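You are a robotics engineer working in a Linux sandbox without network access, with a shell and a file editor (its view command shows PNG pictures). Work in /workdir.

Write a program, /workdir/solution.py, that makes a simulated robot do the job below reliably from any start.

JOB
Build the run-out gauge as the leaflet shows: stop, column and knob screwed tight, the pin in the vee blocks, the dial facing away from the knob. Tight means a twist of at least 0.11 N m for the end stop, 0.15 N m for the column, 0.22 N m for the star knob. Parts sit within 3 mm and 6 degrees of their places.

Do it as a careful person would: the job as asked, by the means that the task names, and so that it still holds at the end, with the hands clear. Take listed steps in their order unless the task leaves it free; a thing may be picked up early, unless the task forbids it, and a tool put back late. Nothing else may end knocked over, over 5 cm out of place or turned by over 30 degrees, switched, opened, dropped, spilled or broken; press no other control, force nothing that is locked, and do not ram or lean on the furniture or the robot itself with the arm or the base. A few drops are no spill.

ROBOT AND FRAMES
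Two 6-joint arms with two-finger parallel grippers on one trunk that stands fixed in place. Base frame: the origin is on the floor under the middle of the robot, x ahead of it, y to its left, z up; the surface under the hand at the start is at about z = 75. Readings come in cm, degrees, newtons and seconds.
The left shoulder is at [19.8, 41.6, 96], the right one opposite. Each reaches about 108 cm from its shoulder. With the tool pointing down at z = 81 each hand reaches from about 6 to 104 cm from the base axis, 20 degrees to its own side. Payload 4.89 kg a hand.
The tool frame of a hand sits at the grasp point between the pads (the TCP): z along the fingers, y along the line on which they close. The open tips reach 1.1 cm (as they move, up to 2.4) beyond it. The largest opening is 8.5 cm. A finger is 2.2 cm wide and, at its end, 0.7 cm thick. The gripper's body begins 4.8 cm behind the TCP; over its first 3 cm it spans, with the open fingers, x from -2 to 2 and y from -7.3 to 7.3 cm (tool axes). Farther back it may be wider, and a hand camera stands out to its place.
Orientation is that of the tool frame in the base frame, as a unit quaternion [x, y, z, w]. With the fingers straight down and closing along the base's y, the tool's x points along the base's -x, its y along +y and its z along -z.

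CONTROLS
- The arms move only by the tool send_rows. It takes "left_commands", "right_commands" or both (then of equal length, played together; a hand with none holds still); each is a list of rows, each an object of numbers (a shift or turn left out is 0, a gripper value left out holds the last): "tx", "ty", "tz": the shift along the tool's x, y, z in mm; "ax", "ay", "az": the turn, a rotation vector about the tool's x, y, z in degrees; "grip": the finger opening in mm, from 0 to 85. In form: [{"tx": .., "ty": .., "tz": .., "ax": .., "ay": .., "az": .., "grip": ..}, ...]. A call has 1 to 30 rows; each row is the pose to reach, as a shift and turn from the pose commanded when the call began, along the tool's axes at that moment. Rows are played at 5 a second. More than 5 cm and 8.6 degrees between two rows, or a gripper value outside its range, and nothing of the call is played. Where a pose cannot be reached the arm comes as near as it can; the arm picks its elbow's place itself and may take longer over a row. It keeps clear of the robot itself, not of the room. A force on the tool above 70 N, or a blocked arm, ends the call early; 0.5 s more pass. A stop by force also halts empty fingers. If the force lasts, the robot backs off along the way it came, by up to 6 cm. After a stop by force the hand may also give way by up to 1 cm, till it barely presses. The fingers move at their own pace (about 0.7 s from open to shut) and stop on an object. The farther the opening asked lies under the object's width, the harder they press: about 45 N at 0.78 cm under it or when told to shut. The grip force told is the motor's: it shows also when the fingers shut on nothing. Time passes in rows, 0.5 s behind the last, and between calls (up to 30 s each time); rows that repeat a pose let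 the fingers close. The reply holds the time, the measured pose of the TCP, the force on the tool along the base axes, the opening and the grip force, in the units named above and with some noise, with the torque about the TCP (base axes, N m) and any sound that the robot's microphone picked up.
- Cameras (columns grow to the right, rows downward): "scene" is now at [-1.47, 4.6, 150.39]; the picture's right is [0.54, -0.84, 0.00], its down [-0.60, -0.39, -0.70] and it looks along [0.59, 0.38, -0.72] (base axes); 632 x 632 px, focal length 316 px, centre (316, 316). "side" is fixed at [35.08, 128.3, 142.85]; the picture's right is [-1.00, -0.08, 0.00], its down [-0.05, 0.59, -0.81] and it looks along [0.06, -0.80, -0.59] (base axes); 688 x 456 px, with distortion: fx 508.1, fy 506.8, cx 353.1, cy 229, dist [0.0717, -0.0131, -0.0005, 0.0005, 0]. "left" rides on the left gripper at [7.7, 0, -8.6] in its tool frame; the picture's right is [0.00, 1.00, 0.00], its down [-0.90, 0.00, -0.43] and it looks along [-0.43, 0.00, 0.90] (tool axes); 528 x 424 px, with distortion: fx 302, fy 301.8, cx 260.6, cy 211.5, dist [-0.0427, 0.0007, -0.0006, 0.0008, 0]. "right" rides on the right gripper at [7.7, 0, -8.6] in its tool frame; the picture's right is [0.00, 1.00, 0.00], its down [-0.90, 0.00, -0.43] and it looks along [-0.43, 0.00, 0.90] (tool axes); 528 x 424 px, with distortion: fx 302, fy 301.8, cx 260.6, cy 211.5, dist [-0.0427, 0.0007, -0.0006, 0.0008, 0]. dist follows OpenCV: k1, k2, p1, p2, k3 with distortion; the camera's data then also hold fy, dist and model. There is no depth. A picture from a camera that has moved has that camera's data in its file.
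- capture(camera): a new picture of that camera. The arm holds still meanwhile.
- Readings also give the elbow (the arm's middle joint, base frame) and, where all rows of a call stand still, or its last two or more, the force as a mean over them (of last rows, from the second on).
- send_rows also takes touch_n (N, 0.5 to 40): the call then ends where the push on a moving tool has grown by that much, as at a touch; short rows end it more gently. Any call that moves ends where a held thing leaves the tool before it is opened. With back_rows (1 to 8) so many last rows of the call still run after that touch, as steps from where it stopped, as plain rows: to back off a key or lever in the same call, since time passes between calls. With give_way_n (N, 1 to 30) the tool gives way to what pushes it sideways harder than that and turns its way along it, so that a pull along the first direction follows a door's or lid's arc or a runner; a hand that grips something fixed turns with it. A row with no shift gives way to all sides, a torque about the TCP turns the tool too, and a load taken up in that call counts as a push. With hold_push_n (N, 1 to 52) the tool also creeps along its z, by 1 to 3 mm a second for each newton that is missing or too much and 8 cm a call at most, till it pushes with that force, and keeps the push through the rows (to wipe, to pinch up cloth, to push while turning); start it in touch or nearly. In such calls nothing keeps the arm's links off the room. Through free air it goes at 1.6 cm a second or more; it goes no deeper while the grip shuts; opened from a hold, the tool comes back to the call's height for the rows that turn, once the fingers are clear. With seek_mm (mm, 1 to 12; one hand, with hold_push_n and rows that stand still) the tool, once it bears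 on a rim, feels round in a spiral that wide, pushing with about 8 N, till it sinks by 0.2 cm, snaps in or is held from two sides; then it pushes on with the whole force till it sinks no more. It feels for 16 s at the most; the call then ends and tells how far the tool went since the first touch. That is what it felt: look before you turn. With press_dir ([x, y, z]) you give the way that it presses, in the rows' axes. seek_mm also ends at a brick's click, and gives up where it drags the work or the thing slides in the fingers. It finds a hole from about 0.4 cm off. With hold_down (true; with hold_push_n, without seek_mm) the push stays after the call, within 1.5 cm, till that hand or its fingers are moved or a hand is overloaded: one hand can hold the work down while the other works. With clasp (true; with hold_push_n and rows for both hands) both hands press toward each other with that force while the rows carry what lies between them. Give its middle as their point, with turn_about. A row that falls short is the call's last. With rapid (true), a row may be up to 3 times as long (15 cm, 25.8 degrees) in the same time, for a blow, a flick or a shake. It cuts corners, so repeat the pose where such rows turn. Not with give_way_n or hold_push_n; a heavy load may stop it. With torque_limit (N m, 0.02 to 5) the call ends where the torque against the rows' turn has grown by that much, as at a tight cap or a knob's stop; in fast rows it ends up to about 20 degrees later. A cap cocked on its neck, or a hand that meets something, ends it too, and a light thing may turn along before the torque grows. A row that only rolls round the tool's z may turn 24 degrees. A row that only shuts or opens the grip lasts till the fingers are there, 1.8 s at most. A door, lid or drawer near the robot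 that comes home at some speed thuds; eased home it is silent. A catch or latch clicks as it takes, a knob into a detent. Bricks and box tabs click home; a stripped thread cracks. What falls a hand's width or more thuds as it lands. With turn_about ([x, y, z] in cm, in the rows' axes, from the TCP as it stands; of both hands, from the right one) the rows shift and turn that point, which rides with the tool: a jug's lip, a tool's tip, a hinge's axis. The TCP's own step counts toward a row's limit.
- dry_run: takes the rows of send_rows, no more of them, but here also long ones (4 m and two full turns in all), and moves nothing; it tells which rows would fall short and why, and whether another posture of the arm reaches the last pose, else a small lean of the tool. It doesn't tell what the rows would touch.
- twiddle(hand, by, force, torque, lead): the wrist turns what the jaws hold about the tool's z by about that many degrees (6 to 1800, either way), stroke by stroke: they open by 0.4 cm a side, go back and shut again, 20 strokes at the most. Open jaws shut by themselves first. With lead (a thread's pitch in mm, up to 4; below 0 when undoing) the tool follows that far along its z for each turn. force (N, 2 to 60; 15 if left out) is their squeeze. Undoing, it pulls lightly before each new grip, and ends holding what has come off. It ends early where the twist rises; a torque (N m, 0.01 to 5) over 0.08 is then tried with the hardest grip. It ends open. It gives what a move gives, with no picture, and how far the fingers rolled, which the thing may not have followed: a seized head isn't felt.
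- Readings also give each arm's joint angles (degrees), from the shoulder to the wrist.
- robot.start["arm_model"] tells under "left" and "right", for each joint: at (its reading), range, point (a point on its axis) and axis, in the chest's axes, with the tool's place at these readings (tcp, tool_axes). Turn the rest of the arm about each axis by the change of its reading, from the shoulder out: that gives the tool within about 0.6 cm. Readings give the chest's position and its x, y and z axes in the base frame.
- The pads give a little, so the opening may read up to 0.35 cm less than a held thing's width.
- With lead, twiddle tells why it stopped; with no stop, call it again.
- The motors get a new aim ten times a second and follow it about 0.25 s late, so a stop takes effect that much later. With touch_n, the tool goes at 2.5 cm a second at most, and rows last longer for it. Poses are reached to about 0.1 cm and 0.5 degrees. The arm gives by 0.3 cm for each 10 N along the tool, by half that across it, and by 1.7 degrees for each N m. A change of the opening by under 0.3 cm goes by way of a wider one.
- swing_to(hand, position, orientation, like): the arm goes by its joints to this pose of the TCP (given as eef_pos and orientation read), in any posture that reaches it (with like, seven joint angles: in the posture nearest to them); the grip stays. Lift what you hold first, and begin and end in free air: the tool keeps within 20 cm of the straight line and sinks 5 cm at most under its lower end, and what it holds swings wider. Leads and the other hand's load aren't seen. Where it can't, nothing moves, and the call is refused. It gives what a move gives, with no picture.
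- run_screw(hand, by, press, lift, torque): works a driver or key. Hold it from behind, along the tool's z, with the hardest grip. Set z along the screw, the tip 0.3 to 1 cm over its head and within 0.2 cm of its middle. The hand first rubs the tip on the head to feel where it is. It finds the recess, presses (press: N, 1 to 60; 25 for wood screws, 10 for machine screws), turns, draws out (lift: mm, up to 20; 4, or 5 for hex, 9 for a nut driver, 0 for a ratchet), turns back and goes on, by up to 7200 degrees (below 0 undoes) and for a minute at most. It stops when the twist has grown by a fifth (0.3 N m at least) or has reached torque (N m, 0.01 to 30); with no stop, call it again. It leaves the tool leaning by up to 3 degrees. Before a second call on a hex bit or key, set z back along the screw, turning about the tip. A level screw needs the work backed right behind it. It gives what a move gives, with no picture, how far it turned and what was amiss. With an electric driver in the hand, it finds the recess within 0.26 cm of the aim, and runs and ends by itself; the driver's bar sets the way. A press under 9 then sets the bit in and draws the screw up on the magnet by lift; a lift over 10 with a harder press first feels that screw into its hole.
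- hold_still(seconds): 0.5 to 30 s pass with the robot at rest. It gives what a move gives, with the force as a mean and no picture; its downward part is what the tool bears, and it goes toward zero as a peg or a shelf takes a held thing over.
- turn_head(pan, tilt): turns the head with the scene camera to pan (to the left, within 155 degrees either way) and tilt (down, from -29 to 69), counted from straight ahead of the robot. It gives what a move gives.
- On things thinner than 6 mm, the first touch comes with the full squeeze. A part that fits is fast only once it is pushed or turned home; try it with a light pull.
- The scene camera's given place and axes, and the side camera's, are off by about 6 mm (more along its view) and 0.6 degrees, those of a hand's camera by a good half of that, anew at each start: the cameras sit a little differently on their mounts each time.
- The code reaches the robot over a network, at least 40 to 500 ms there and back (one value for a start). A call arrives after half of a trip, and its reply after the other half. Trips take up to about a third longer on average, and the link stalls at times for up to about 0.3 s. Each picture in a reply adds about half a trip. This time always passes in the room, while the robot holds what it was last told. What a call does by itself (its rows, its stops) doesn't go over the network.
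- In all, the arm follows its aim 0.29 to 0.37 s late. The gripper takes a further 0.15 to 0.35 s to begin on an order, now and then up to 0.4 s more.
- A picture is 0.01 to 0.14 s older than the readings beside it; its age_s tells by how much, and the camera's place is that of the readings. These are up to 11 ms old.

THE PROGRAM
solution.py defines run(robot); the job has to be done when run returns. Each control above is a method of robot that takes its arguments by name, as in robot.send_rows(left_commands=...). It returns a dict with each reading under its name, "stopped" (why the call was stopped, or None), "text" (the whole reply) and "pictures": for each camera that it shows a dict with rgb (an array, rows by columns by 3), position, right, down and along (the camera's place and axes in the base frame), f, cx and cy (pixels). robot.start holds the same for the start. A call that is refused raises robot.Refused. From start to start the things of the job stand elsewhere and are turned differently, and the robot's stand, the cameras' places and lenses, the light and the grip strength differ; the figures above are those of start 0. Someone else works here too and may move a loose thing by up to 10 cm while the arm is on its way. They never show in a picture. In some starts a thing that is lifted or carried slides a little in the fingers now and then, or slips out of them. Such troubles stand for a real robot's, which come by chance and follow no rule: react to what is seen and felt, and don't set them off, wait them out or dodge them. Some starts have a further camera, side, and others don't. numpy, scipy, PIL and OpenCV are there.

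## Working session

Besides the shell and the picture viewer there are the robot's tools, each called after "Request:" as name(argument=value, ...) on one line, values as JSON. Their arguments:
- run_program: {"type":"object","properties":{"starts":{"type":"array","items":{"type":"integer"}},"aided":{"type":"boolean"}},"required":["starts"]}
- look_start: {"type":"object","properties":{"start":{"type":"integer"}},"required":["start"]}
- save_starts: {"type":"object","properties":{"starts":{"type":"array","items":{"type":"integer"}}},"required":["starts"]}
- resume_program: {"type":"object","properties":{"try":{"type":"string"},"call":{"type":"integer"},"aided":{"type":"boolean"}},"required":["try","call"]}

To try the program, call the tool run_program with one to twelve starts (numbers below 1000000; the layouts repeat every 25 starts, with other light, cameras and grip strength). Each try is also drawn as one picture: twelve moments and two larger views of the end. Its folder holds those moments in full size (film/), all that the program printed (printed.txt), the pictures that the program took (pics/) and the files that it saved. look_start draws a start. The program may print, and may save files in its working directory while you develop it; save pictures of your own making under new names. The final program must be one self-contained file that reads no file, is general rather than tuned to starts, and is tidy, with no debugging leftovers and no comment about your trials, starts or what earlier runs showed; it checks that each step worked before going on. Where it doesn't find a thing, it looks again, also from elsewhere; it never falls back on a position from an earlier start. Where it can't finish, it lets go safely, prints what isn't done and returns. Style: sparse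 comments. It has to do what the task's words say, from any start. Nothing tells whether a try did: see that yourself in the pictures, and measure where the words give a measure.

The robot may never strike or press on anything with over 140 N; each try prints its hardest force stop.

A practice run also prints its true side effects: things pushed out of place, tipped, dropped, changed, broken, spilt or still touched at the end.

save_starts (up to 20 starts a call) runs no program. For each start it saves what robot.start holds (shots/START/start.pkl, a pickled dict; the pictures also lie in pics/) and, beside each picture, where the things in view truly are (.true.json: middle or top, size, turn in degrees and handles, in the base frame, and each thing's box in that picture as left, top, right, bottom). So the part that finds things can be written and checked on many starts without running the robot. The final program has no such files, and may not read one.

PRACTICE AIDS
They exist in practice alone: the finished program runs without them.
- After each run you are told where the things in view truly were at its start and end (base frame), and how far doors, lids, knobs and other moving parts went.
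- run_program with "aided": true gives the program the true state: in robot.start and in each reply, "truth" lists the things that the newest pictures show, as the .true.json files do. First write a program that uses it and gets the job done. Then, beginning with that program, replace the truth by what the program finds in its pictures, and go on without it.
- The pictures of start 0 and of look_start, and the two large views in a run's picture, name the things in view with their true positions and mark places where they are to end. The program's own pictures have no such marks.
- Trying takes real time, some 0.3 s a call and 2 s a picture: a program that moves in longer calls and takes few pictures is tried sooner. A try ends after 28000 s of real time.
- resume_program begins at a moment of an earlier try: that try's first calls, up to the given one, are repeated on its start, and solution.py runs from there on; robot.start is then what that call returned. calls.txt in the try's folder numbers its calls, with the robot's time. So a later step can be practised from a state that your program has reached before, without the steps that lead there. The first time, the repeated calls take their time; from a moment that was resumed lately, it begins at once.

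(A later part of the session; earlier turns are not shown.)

View /workdir/pics/layouts.png

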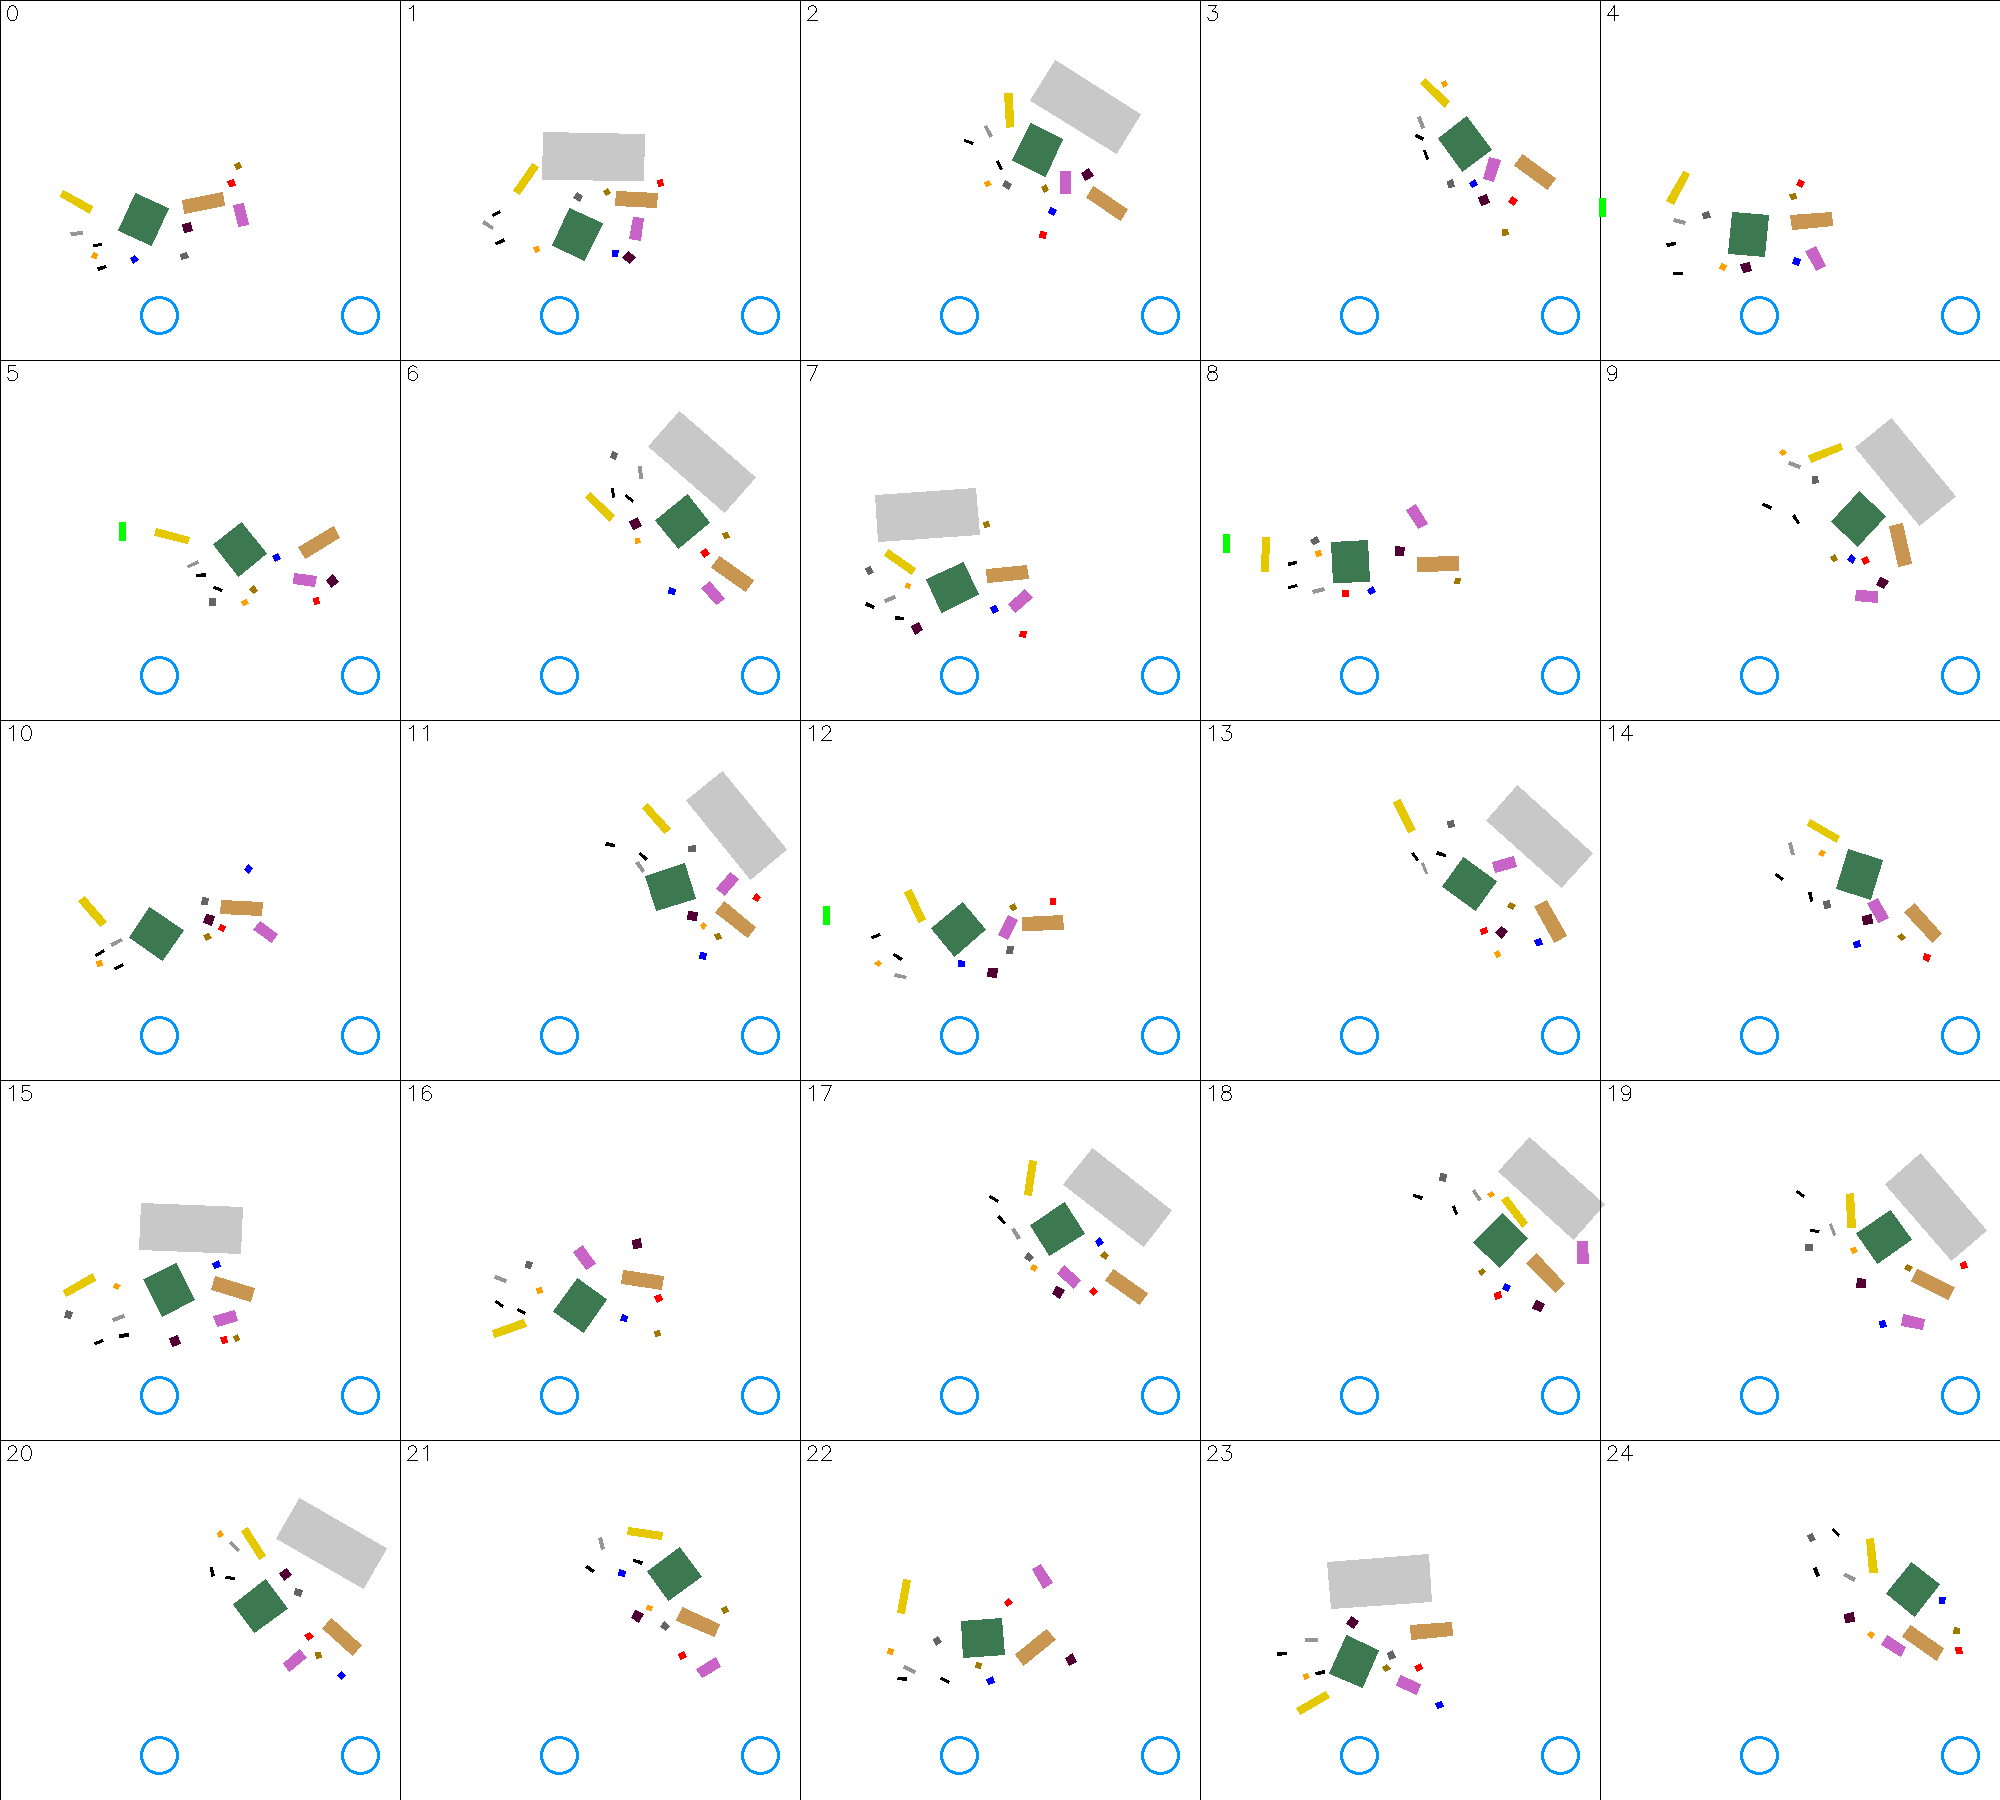

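Request:
look_start(start=5)

```text
t: 0.0
left_eef_pos: [64.07, 31.71, 100.34]
left_orientation: [0.0, 1.0, 0.0, 0.0]
left_ft_force: [-0.6, 0.5, 0.4]
left_moment: [-0.01, -0.03, 0.01]
left_finger_gap: 8.52
left_gripper_force: 0.1
left_joint angles: [-3.1, 14.1, 0.0, 94.8, 108.9, 90.0, -3.1]
left_elbow: [16.42, 41.77, 137.15]
right_eef_pos: [54.42, -13.43, 109.8]
right_orientation: [0.0, 1.0, 0.0, 0.0]
right_ft_force: [-0.1, 0.3, -0.1]
right_moment: [0.01, -0.03, 0.01]
right_finger_gap: 8.5
right_gripper_force: 0.0
right_joint angles: [16.8, 7.6, 0.0, 88.5, 96.1, 90.0, 16.8]
right_elbow: [11.17, -39.74, 138.17]
chest position: [0.0, 0.0, 96.0]
chest axes: [[1.0, 0.0, 0.0], [0.0, 1.0, 0.0], [0.0, 0.0, 1.0]]
head pan, tilt: [0.4, 54.8]
pictures: runs/003_start5/pics/000_scene.png, runs/003_start5/pics/000_right.png, runs/003_start5/pics/000_left.png, runs/003_start5/pics/000_side.png
```

```bash
cd /workdir; mkdir -p dev; cat > dev/lib0.py <<'E'
import numpy as np, cv2, pickle
from scipy.spatial.transform import Rotation as Rot

def down(yaw=0., pitch=0.):
    R0=np.array([[-1.,0,0],[0,1,0],[0,0,-1]])
    return Rot.from_euler('z',yaw,degrees=True).as_matrix()@Rot.from_euler('y',-pitch,degrees=True).as_matrix()@R0

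class Bot:
    def __init__(s,robot):
        s.r=robot; s.last=robot.start; s.n=0
    def pose(s,h):
        return np.array(s.last[h+'_eef_pos']),Rot.from_quat(s.last[h+'_orientation']).as_matrix()
    def call(s,name,**k):
        r=getattr(s.r,name)(**k)
        if 'left_eef_pos' in r: s.last=r
        return r
    def move(s,h,p,R=None,grip=None,step=4.0,**k):
        for it in range(6):
            p0,R0=s.pose(h)
            if R is None: R=R0
            d=R0.T@(np.array(p)-p0); w=Rot.from_matrix(R0.T@R).as_rotvec(degrees=True)
            n=int(max(1,np.ceil(np.linalg.norm(d)/step),np.ceil(np.linalg.norm(w)/8)))
            rows=[]
            for i in range(1,min(n,30)+1):
                f=i/n
                row=dict(zip(('tx','ty','tz','ax','ay','az'),map(float,np.r_[d*10*f,w*f])))
                if grip is not None: row['grip']=grip
                rows.append(row)
            r=s.call('send_rows',**{h+'_commands':rows},**k)
            if r['stopped']: print('stopped',r['stopped'])
            if n<=30 or r['stopped']: break
        return r
    def snap(s,cam,name=None):
        r=s.call('capture',camera=cam)
        p=r['pictures'][cam]
        if name:
            pickle.dump((p,{k:v for k,v in s.last.items() if k!='pictures'}),open(name+'.pkl','wb'))
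        return p
    def look(s,h,target,dist,yaw,elev):
        # camera axis points at target, elev below horizontal
        R=down(yaw,90-25.5-elev)
        a=R@np.array([-.43,0,.903])
        p=np.array(target)-a*dist-R@np.array([7.7,0,-8.6])
        return s.move(h,p,R)
E
cat > solution.py <<'E'
exec(open('/workdir/dev/lib0.py').read())
def run(robot):
    b=Bot(robot)
    r=b.move('left',[43,62,108]); print(r['text'], r.keys(), list(r['pictures']))
    b.look('right',[69,27.7,90],36,0,30); print(b.last['text'])
    b.snap('right','a0')
    for k,(y,z) in enumerate([(16,94),(28,94),(40,94),(40,83),(28,83),(16,83)]):
        x=69+(z-88)*0.55
        b.look('right',[x,y,z-1.5],18,0,35); print(b.last['right_eef_pos'])
        b.snap('right','a%d'%(k+1))
E
```

```text
(no output)
```

Request:
run_program(starts=[1], aided=true)

```text
start 1: the program ran to its end; ended at 16 s after 15 calls; force stops 0; side effects: none; picture: runs/004_start1/film.png
truly, at the start (base frame, cm): gauge base middle [39.7, 34.5, 76.8], turned -115.0 degrees; vee block middle [48.6, 68.1, 77.1], turned 31.0 degrees; vee block middle [36.8, 66.7, 77.1], turned 24.0 degrees; setting pin middle [43.6, 71.6, 75.6], turned -34.0 degrees; guide rod middle [54.6, 15.3, 79.6], turned -93.0 degrees; thick spacer middle [31.9, 18.6, 75.7], turned -5.0 degrees; thin spacer middle [61.1, -0.2, 75.5], turned 11.0 degrees; gauge arm middle [62.9, 55.8, 75.6], turned 56.0 degrees; washer middle [54.4, 10.5, 80.4], turned -93.0 degrees; stem bush middle [57.4, 22.2, 76.0], turned 36.0 degrees; dial indicator middle [42.2, 9.7, 75.8], turned 81.0 degrees; end stop middle [33.6, 51.3, 77.1], turned 111.0 degrees; column middle [55.4, 34.0, 79.1], turned -35.0 degrees; star knob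 middle [30.3, 12.9, 76.3], turned -134.0 degrees; parts holder middle [54.4, 9.8, 77.6], turned -93.0 degrees; leaflet middle [72.1, 27.7, 88.3], turned -91.0 degrees
truly, at the end (base frame, cm): gauge base middle [39.7, 34.5, 76.8], turned -115.0 degrees; vee block middle [48.6, 68.1, 77.1], turned 31.0 degrees; vee block middle [36.8, 66.7, 77.1], turned 24.0 degrees; setting pin middle [43.6, 71.6, 75.6], turned -34.0 degrees; guide rod middle [54.6, 15.3, 79.6], turned -93.0 degrees; thick spacer middle [31.9, 18.6, 75.7], turned -5.0 degrees; thin spacer middle [61.1, -0.2, 75.5], turned 11.0 degrees; gauge arm middle [62.9, 55.8, 75.6], turned 56.0 degrees; washer middle [54.4, 10.5, 80.4], turned -93.0 degrees; stem bush middle [57.4, 22.2, 76.0], turned 36.0 degrees; dial indicator middle [42.2, 9.7, 75.8], turned 81.0 degrees; end stop middle [33.6, 51.3, 77.1], turned 111.0 degrees; column middle [55.4, 34.0, 79.1], turned -35.0 degrees; star knob middle [30.3, 12.9, 76.3], turned -134.0 degrees; parts holder middle [54.4, 9.8, 77.6], turned -93.0 degrees; leaflet middle [72.1, 27.7, 88.3], turned -91.0 degrees
t: 1.6
left_eef_pos: [42.94, 62.18, 108.12]
left_orientation: [0.0, 1.0, -0.002, 0.0]
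left_ft_force: [-0.2, -0.2, -0.4]
left_moment: [-0.02, 0.02, -0.01]
left_finger_gap: 8.51
left_gripper_force: 0.1
left_joint angles: [-47.3, -12.1, 0.0, 109.8, 97.6, 89.9, -47.3]
left_elbow: [0.42, 34.92, 137.64]
right_eef_pos: [47.13, 5.4, 101.32]
right_orientation: [0.0, 1.0, 0.0, 0.0]
right_ft_force: [-1.0, 0.8, 0.5]
right_moment: [-0.04, -0.02, 0.02]
right_finger_gap: 8.49
right_gripper_force: 0.1
right_joint angles: [36.7, 18.7, 0.0, 87.3, 105.9, 90.0, 36.7]
right_elbow: [16.8, -33.44, 136.16]
left joints allow a turn about the tool's z of: [120.0, -220.0]
chest position: [-0.0, 0.0, 95.99]
chest axes: [[1.0, 0.0, 0.0], [0.0, 1.0, 0.0], [0.0, 0.0, 1.0]]
head pan, tilt: [30.5, 53.8] dict_keys(['stopped', 'text', 't', 'left_eef_pos', 'left_orientation', 'left_ft_force', 'left_moment', 'left_finger_gap', 'left_gripper_force', 'left_joint angles', 'left_elbow', 'right_eef_pos', 'right_orientation', 'right_ft_force', 'right_moment', 'right_finger_gap', 'right_gripper_force', 'right_joint angles', 'right_elbow', "left joints allow a turn about the tool's z of", 'chest position', 'chest axes', 'head pan, tilt', 'truth', 'pictures']) []
t: 3.7
left_eef_pos: [42.95, 62.14, 108.12]
left_orientation: [0.0, 1.0, 0.0, 0.0]
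left_ft_force: [-0.6, 0.7, -0.3]
left_moment: [-0.02, 0.02, 0.0]
left_finger_gap: 8.51
left_gripper_force: 0.1
left_joint angles: [-47.2, -12.2, 0.0, 109.9, 97.7, 90.0, -47.2]
left_elbow: [0.4, 34.88, 137.82]
right_eef_pos: [48.98, 27.89, 105.36]
right_orientation: [-0.001, 0.956, -0.002, 0.295]
right_ft_force: [0.1, 0.7, 0.2]
right_moment: [-0.03, 0.06, -0.01]
right_finger_gap: 8.49
right_gripper_force: 0.0
right_joint angles: [57.1, 39.0, 0.0, 61.5, 120.7, 118.3, 51.8]
right_elbow: [20.28, -19.27, 128.83]
right joints allow a turn about the tool's z of: [120.0, -220.0]
chest position: [-0.0, 0.0, 95.99]
chest axes: [[1.0, 0.0001, 0.0], [-0.0001, 1.0, 0.0], [0.0, 0.0, 1.0]]
head pan, tilt: [30.5, 53.8]
[68.67, 15.77, 99.21]
[68.53, 28.11, 99.09]
[68.33, 32.0, 99.22]
[65.17, 35.62, 93.44]
[62.47, 28.02, 88.32]
[62.39, 16.12, 88.39]
```

```bash
cd /workdir; ls -R runs/004_start1; cat runs/004_start1/calls.txt | cut -c1-200; cat runs/004_start1/printed.txt | tail -8
```

```text
runs/004_start1:
a0.pkl
a1.pkl
a2.pkl
a3.pkl
a4.pkl
a5.pkl
a6.pkl
calls.txt
film
film.png
pics
printed.txt
solution.py

runs/004_start1/film:
00_0s.png
01_0s.png
02_6s.png
03_6s.png
04_6s.png
05_6s.png
06_12s.png
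07_12s.png
08_12s.png
09_12s.png
10_16s.png
11_16s.png

runs/004_start1/pics:
000_left.json
000_left.png
000_right.json
000_right.png
000_scene.json
000_scene.png
000_side.json
000_side.png
003_right.json
003_right.png
006_right.json
006_right.png
008_right.json
008_right.png
010_right.json
010_right.png
013_right.json
013_right.png
015_right.json
015_right.png
017_right.json
017_right.png
1 1.6 s send_rows
2 3.7 s send_rows
3 3.9 s capture
4 6.0 s send_rows
5 6.2 s capture
6 8.1 s send_rows
7 8.3 s capture
8 10.0 s send_rows
9 10.2 s capture
10 11.8 s send_rows
11 12.0 s capture
12 13.7 s send_rows
13 13.9 s capture
14 15.6 s send_rows
15 15.8 s capture
chest axes: [[1.0, 0.0001, 0.0], [-0.0001, 1.0, 0.0], [0.0, 0.0, 1.0]]
head pan, tilt: [30.5, 53.8]
[68.67, 15.77, 99.21]
[68.53, 28.11, 99.09]
[68.33, 32.0, 99.22]
[65.17, 35.62, 93.44]
[62.47, 28.02, 88.32]
[62.39, 16.12, 88.39]
```

View /workdir/runs/004_start1/film.png

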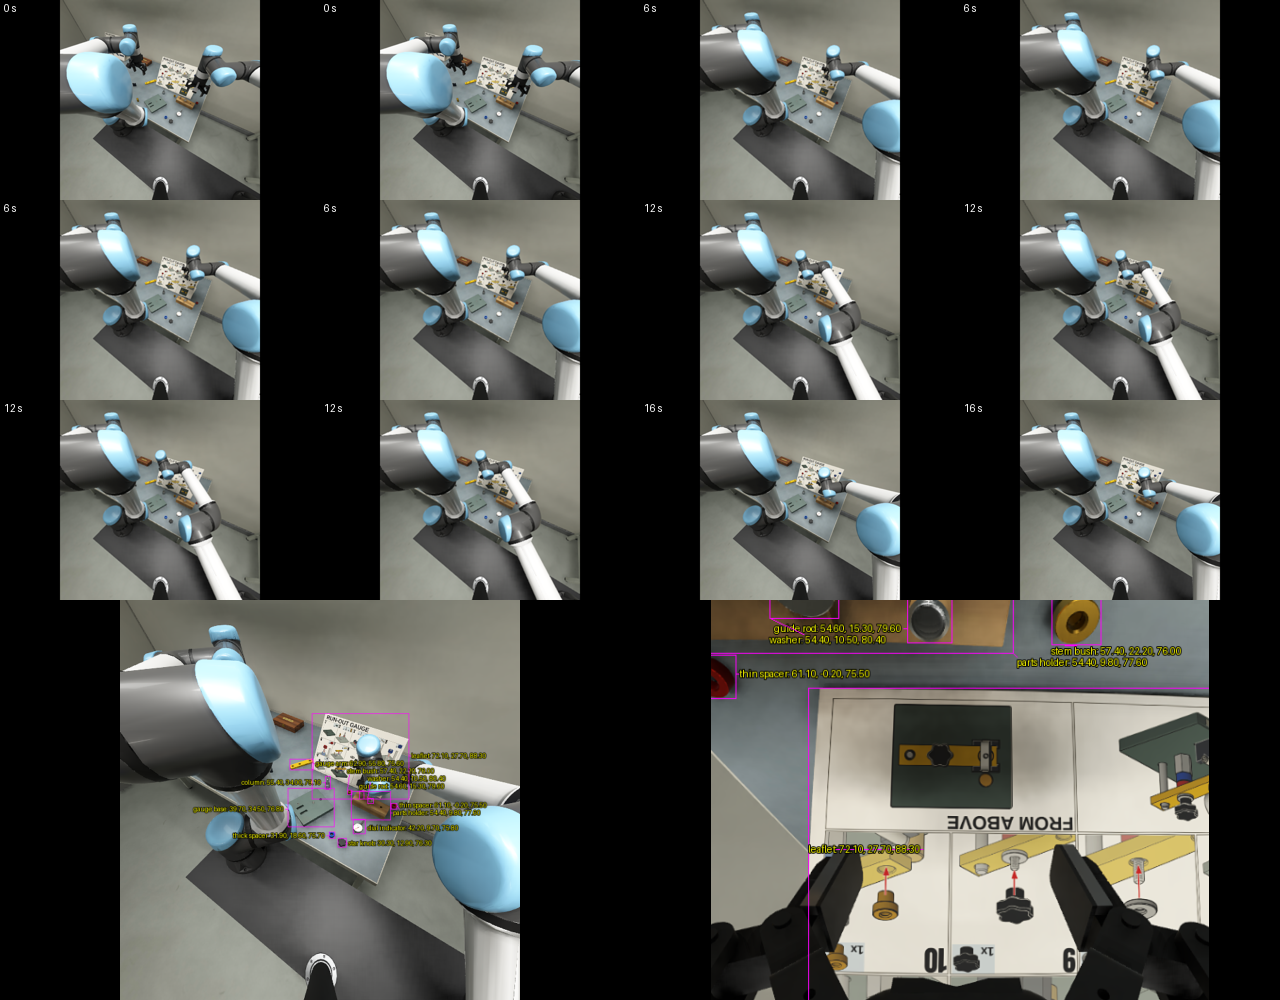

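```bash
cd /workdir; python3 -c "
from PIL import Image
import glob
fs=sorted(glob.glob('runs/004_start1/pics/0*_right.png'))[1:]
im=[Image.open(f).rotate(180) for f in fs]
im[0].resize((1584,1272),Image.LANCZOS).save('pics/l0.png')
W=Image.new('RGB',(660*3,530*2))
for k,i in enumerate([3,2,1,4,5,6]): W.paste(im[i].resize((660,530),Image.LANCZOS),(660*(k%3),530*(k//3)))
W.save('pics/l1.png')"
```

```text
(no output)
```

View /workdir/pics/l0.png

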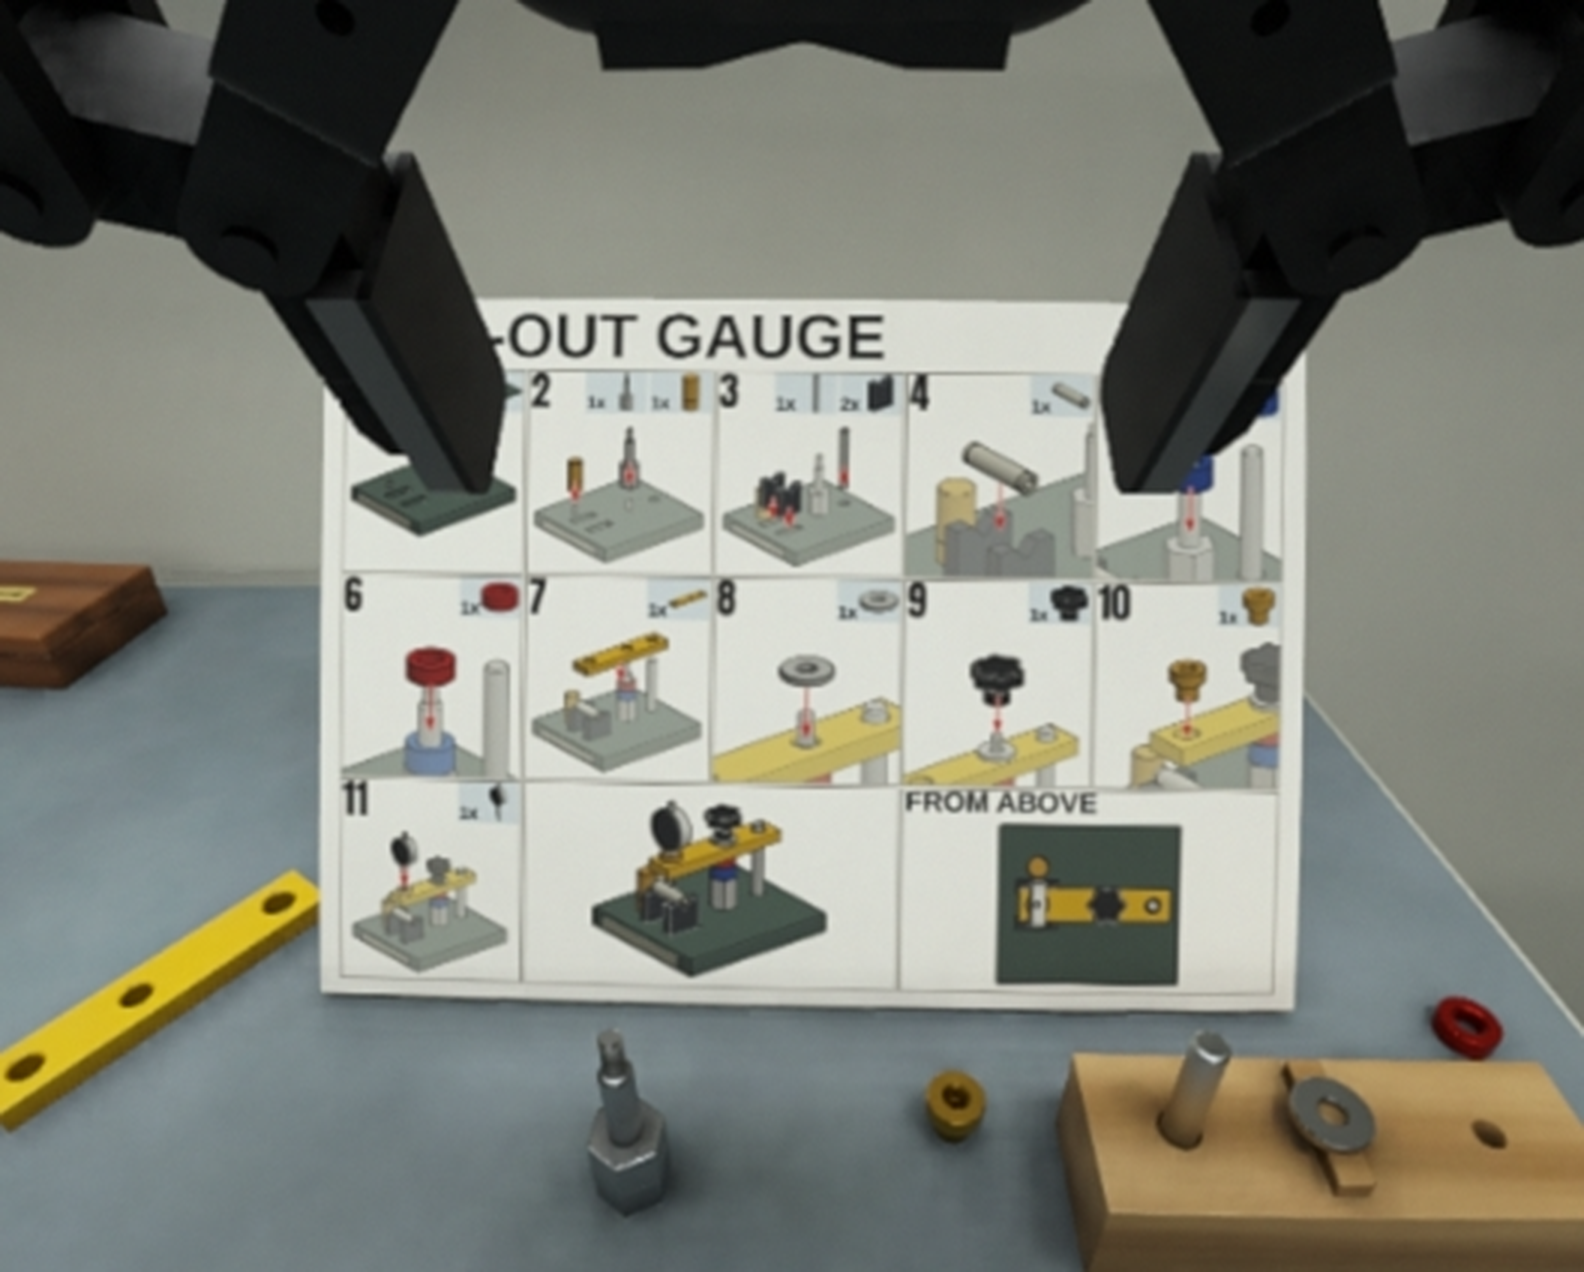

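View /workdir/pics/l1.png

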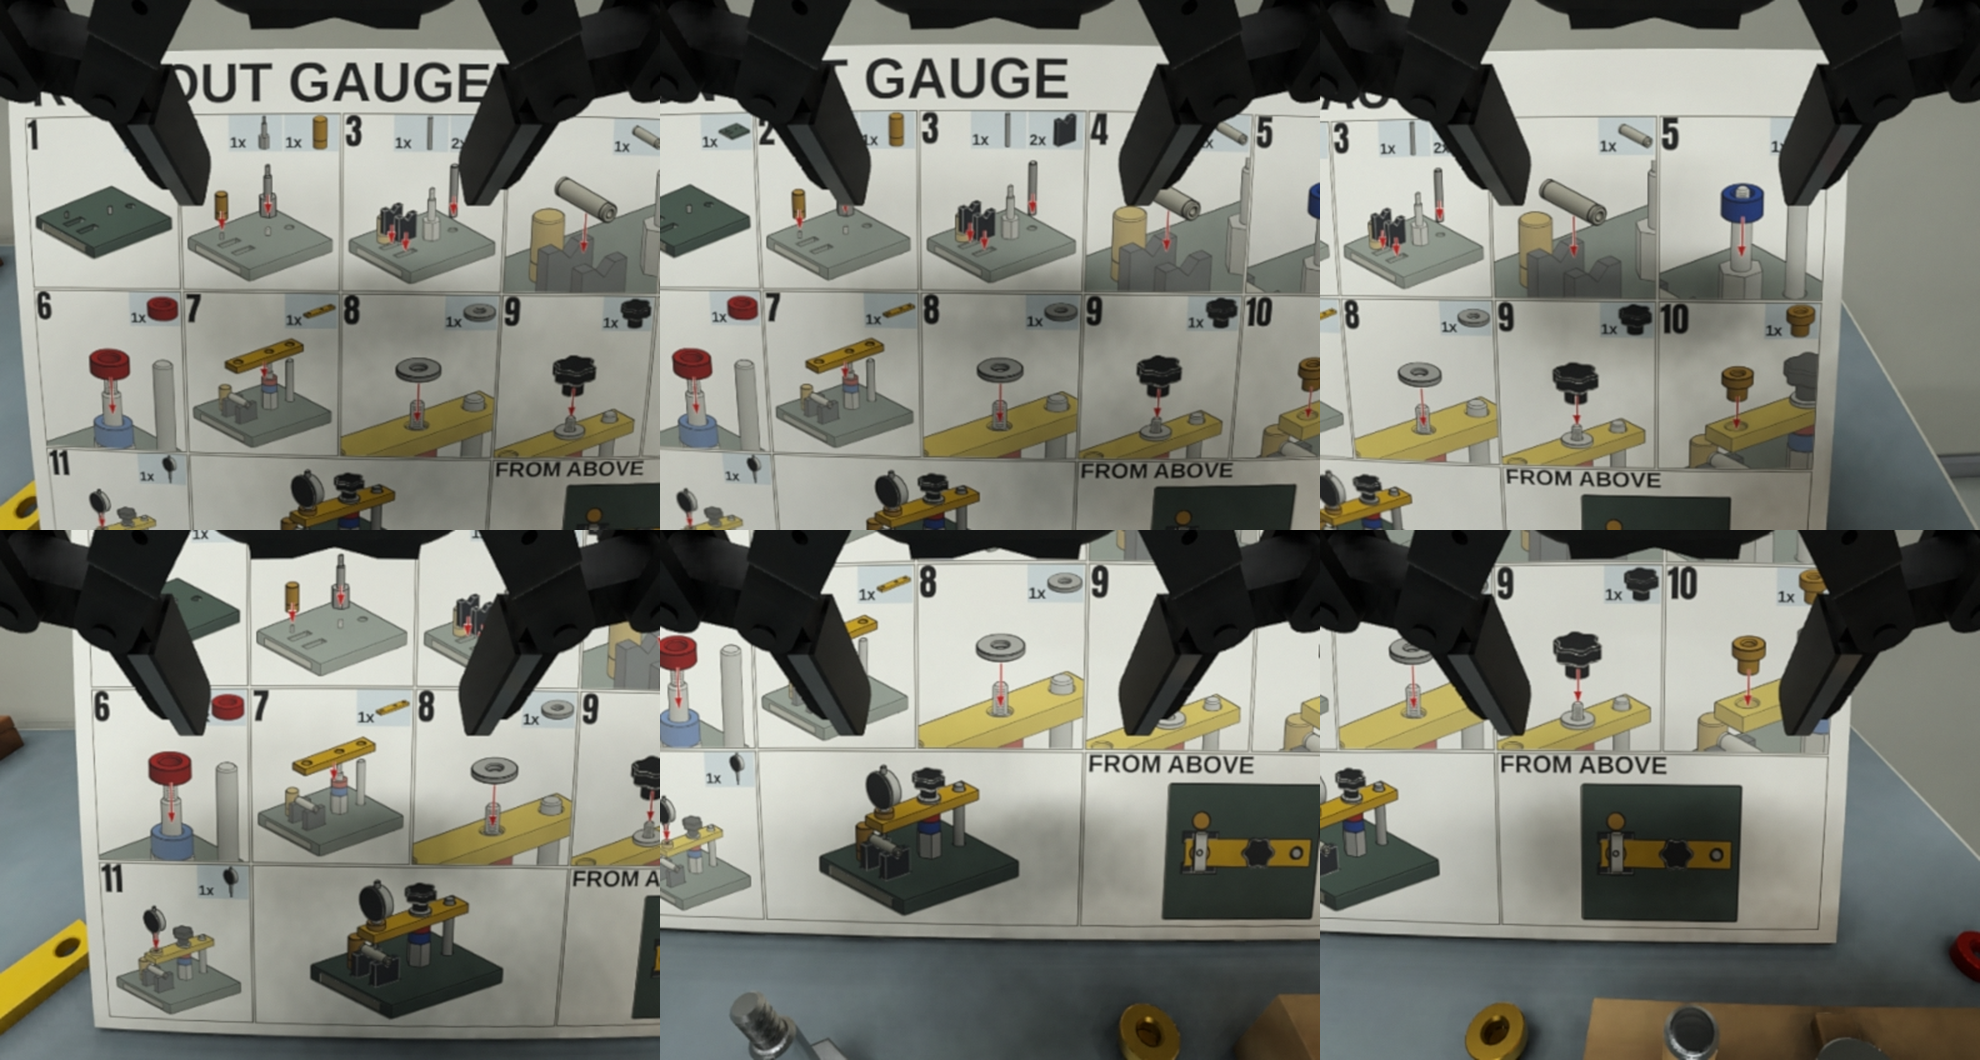

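```bash
cd /workdir; cat > solution.py <<'E'
exec(open('/workdir/dev/lib0.py').read())
import time
def run(robot):
    b=Bot(robot)
    T={}
    for t in robot.start['truth']: T.setdefault(t['name'],t)
    print(robot.start['truth'])
    def shots(h,name,c,dist,views):
        for k,(yaw,el) in enumerate(views):
            p,R=b.pose(h)
            if k==0: b.move(h,[p[0],p[1],max(p[2],92)])
            Rt=down(yaw,90-25.5-el)
            a=Rt@np.array([-.43,0,.903])
            q=np.array(c)-a*dist-Rt@np.array([7.7,0,-8.6])
            if k==0: b.move(h,[q[0],q[1],max(q[2],92)],Rt)
            b.move(h,q,Rt)
            b.call('hold_still',seconds=0.5)
            b.snap(h,name.replace(' ','_')+str(k))
    b.move('right',[50,-40,105])
    for n,d,v in [('gauge base',24,[(0,90),(-40,64.5),(40,45)]),('gauge arm',19,[(0,90),(0,50)]),('setting pin',15,[(0,90),(0,50)]),('vee block',16,[(0,90),(-80,40)]),('column',17,[(-40,90),(-60,35)]),('end stop',16,[(-60,90),(-60,35)])]:
        shots('left',n,T[n]['centre'],d,v)
    b.move('left',[50,45,105],down())
    for n,d,v in [('stem bush',14.5,[(30,90),(30,35)]),('thick spacer',14.5,[(30,90),(30,40)]),('parts holder',22,[(30,90),(30,40)]),('washer',14.5,[(30,90),(-40,30)]),('dial indicator',16,[(0,90),(70,40)]),('star knob',15,[(30,90),(30,30)]),('thin spacer',14.5,[(30,90),(30,40)])]:
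        shots('right',n,T[n]['centre'],d,v)
E
```

```text
(no output)
```

Request:
run_program(starts=[5], aided=true)

```text
start 5: the program ran to its end; ended at 135 s after 109 calls; force stops 0; side effects: none; picture: runs/005_start5/film.png
truly, at the start (base frame, cm): gauge base middle [58.6, 8.3, 76.8], turned -51.0 degrees; vee block middle [47.8, 24.5, 77.1], turned 2.0 degrees; vee block middle [42.2, 17.4, 77.1], turned -21.0 degrees; setting pin middle [52.4, 27.9, 75.6], turned 22.0 degrees; guide rod middle [58.7, -19.8, 79.6], turned -59.0 degrees; thick spacer middle [55.1, -6.9, 75.7], turned -60.0 degrees; thin spacer middle [36.9, -23.5, 75.5], turned 10.0 degrees; gauge arm middle [64.1, 36.7, 75.6], turned 165.0 degrees; washer middle [61.1, -24.0, 80.4], turned -59.0 degrees; stem bush middle [41.8, 2.7, 76.0], turned 128.0 degrees; dial indicator middle [45.9, -18.7, 75.8], turned -8.0 degrees; end stop middle [36.4, 6.2, 77.1], turned 112.0 degrees; column middle [36.7, 19.8, 79.1], turned 88.0 degrees; star knob middle [45.4, -30.1, 76.3], turned 129.0 degrees; outer plate middle [66.0, 57.4, 77.0], turned 0.0 degrees; parts holder middle [61.5, -24.6, 77.6], turned -59.0 degrees
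truly, at the end (base frame, cm): gauge base middle [58.6, 8.3, 76.8], turned -51.0 degrees; vee block middle [47.8, 24.5, 77.1], turned 2.0 degrees; vee block middle [42.2, 17.4, 77.1], turned -21.0 degrees; setting pin middle [52.4, 27.9, 75.6], turned 22.0 degrees; guide rod middle [58.7, -19.8, 79.6], turned -59.0 degrees; thick spacer middle [55.1, -6.9, 75.7], turned -60.0 degrees; thin spacer middle [36.9, -23.5, 75.5], turned 10.0 degrees; gauge arm middle [64.1, 36.7, 75.6], turned 165.0 degrees; washer middle [61.1, -24.0, 80.4], turned -59.0 degrees; stem bush middle [41.8, 2.7, 76.0], turned 128.0 degrees; dial indicator middle [45.9, -18.7, 75.8], turned -8.0 degrees; end stop middle [36.4, 6.2, 77.1], turned 112.0 degrees; column middle [36.7, 19.8, 79.1], turned 88.0 degrees; star knob middle [45.4, -30.1, 76.3], turned 129.0 degrees; parts holder middle [61.5, -24.6, 77.6], turned -59.0 degrees; outer plate middle [66.0, 57.4, 77.0], turned 0.0 degrees
[{'name': 'gauge base', 'centre': [58.6, 8.3, 76.8], 'size': [15.0, 17.0, 3.7], 'yaw': -51.0, 'tilt': 0, 'foot_top_z': [75.0, 78.7]}, {'name': 'vee block', 'centre': [47.8, 24.5, 77.1], 'size': [1.0, 3.6, 4.2], 'yaw': 2.0, 'tilt': 0, 'foot_top_z': [75.0, 79.2]}, {'name': 'vee block', 'centre': [42.2, 17.4, 77.1], 'size': [1.0, 3.6, 4.2], 'yaw': -21.0, 'tilt': 0, 'foot_top_z': [75.0, 79.2]}, {'name': 'setting pin', 'centre': [52.4, 27.9, 75.6], 'size': [1.2, 1.2, 4.8], 'yaw': 22.0, 'tilt': 90, 'foot_top_z': [75.0, 76.2]}, {'name': 'guide rod', 'centre': [58.7, -19.8, 79.6], 'size': [1.2, 1.2, 8.5], 'yaw': -59.0, 'tilt': 0, 'foot_top_z': [75.4, 83.9]}, {'name': 'thick spacer', 'centre': [55.1, -6.9, 75.7], 'size': [2.5, 2.4, 1.4], 'yaw': -60.0, 'tilt': 0, 'foot_top_z': [75.0, 76.4]}, {'name': 'thin spacer',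 'centre': [36.9, -23.5, 75.5], 'size': [2.5, 2.4, 1.0], 'yaw': 10.0, 'tilt': 0, 'foot_top_z': [75.0, 76.0]}, {'name': 'gauge arm', 'centre': [64.1, 36.7, 75.6], 'size': [3.0, 14.0, 1.2], 'yaw': 165.0, 'tilt': 0, 'foot_top_z': [75.0, 76.2]}, {'name': 'washer', 'centre': [61.1, -24.0, 80.4], 'size': [2.6, 2.5, 0.4], 'yaw': -59.0, 'tilt': 0, 'foot_top_z': [80.2, 80.6]}, {'name': 'stem bush', 'centre': [41.8, 2.7, 76.0], 'size': [2.2, 2.2, 2.0], 'yaw': 128.0, 'tilt': 0, 'foot_top_z': [75.0, 77.0]}, {'name': 'dial indicator', 'centre': [45.9, -18.7, 75.8], 'size': [4.4, 1.6, 9.1], 'yaw': -8.0, 'tilt': 90, 'foot_top_z': [75.0, 76.6]}, {'name': 'end stop', 'centre': [36.4, 6.2, 77.1], 'size': [2.0, 2.0, 4.2], 'yaw': 112.0, 'tilt': 0, 'foot_top_z': [75.0, 79.2]}, {'name': 'column', 'centre': [36.7, 19.8, 79.1], 'size': [2.4, 2.8, 8.3], 'yaw': 88.0, 'tilt': 0, 'foot_top_z': [75.0, 83.3]}, {'name': 'star knob', 'centre': [45.4, -30.1, 76.3], 'size': [3.6, 3.6, 2.7], 'yaw': 129.0, 'tilt': 0, 'foot_top_z': [75.0, 77.7]}, {'name': 'outer plate', 'centre': [66.0, 57.4, 77.0], 'size': [7.6, 2.5, 0.4], 'yaw': 0.0, 'tilt': 0, 'foot_top_z': [76.8, 77.2]}, {'name': 'parts holder', 'centre': [61.5, -24.6, 77.6], 'size': [17.0, 5.6, 5.2], 'yaw': -59.0, 'tilt': 0, 'foot_top_z': [75.0, 80.2]}]
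```

```bash
cd /workdir; ls runs runs/005*
```

```text
runs:
003_start5
004_start1
005_start5

runs/005_start5:
calls.txt
column0.pkl
column1.pkl
dial_indicator0.pkl
dial_indicator1.pkl
end_stop0.pkl
end_stop1.pkl
film
film.png
gauge_arm0.pkl
gauge_arm1.pkl
gauge_base0.pkl
gauge_base1.pkl
gauge_base2.pkl
parts_holder0.pkl
parts_holder1.pkl
pics
printed.txt
setting_pin0.pkl
setting_pin1.pkl
solution.py
star_knob0.pkl
star_knob1.pkl
stem_bush0.pkl
stem_bush1.pkl
thick_spacer0.pkl
thick_spacer1.pkl
thin_spacer0.pkl
thin_spacer1.pkl
vee_block0.pkl
vee_block1.pkl
washer0.pkl
washer1.pkl
```

```bash
cd /workdir; cat > dev/vw.py <<'E'
import numpy as np, cv2, pickle, glob, json
def load(f):
    if f.endswith('.pkl'):
        d=pickle.load(open(f,'rb')); return d[0] if isinstance(d,tuple) else d
    p=json.load(open(f[:-4]+'.json')); p={k:(np.array(v) if isinstance(v,list) else v) for k,v in p.items()}
    p['rgb']=cv2.imread(f)[:,:,::-1].copy(); return p
def proj(p,P):
    P=np.asarray(P,float); d=P-p['position']
    z=d@p['along']; x=d@p['right']/z; y=d@p['down']/z
    k=p.get('dist',np.zeros(5)); r2=x*x+y*y; g=1+k[0]*r2+k[1]*r2**2+k[4]*r2**3
    xd=x*g+2*k[2]*x*y+k[3]*(r2+2*x*x); yd=y*g+k[2]*(r2+2*y*y)+2*k[3]*x*y
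    return np.stack([p['f']*xd+p['cx'],p.get('fy',p['f'])*yd+p['cy']],-1)
def ortho(p,c,half,res,yaw=0):
    n=int(2*half/res); u=(np.arange(n)-n/2+.5)*res
    a=np.radians(yaw); ex=np.array([np.cos(a),np.sin(a),0]); ey=np.array([-np.sin(a),np.cos(a),0])
    P=np.array(c)+u[None,:,None]*ex-u[:,None,None]*ey
    uv=proj(p,P).astype(np.float32)
    return cv2.remap(p['rgb'],uv[...,0],uv[...,1],cv2.INTER_CUBIC)
def sheet(ims,cols,out,labels=None):
    h=max(i.shape[0] for i in ims); w=max(i.shape[1] for i in ims)
    W=np.zeros((h*((len(ims)+cols-1)//cols),w*cols,3),np.uint8)
    for k,i in enumerate(ims):
        y,x=h*(k//cols),w*(k%cols); W[y:y+i.shape[0],x:x+i.shape[1]]=i
        if labels: cv2.putText(W,str(labels[k]),(x+3,y+14),0,.45,(255,0,255),1)
    cv2.imwrite(out,W[:,:,::-1])
E
python3 -c "
from dev.vw import *
fs=sorted(glob.glob('runs/005_start5/*.pkl'))
ims=[];L=[]
for f in fs:
    if any(k in f for k in('base','arm','holder')): continue
    p=load(f); im=p['rgb'][211-95:211+95,260-95:260+95][::-1,::-1]
    ims.append(cv2.resize(im,None,fx=2,fy=2,interpolation=cv2.INTER_CUBIC));L.append(f.split('/')[-1])
sheet(ims,5,'pics/a.png',L)
ims=[load(f)['rgb'][::-1,::-1] for f in fs if any(k in f for k in('base','arm','holder'))]+[load('runs/005_start5/column1.pkl')['rgb'][::-1,::-1]]
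sheet(ims,4,'pics/b.png')
"
```

```text
(no output)
```

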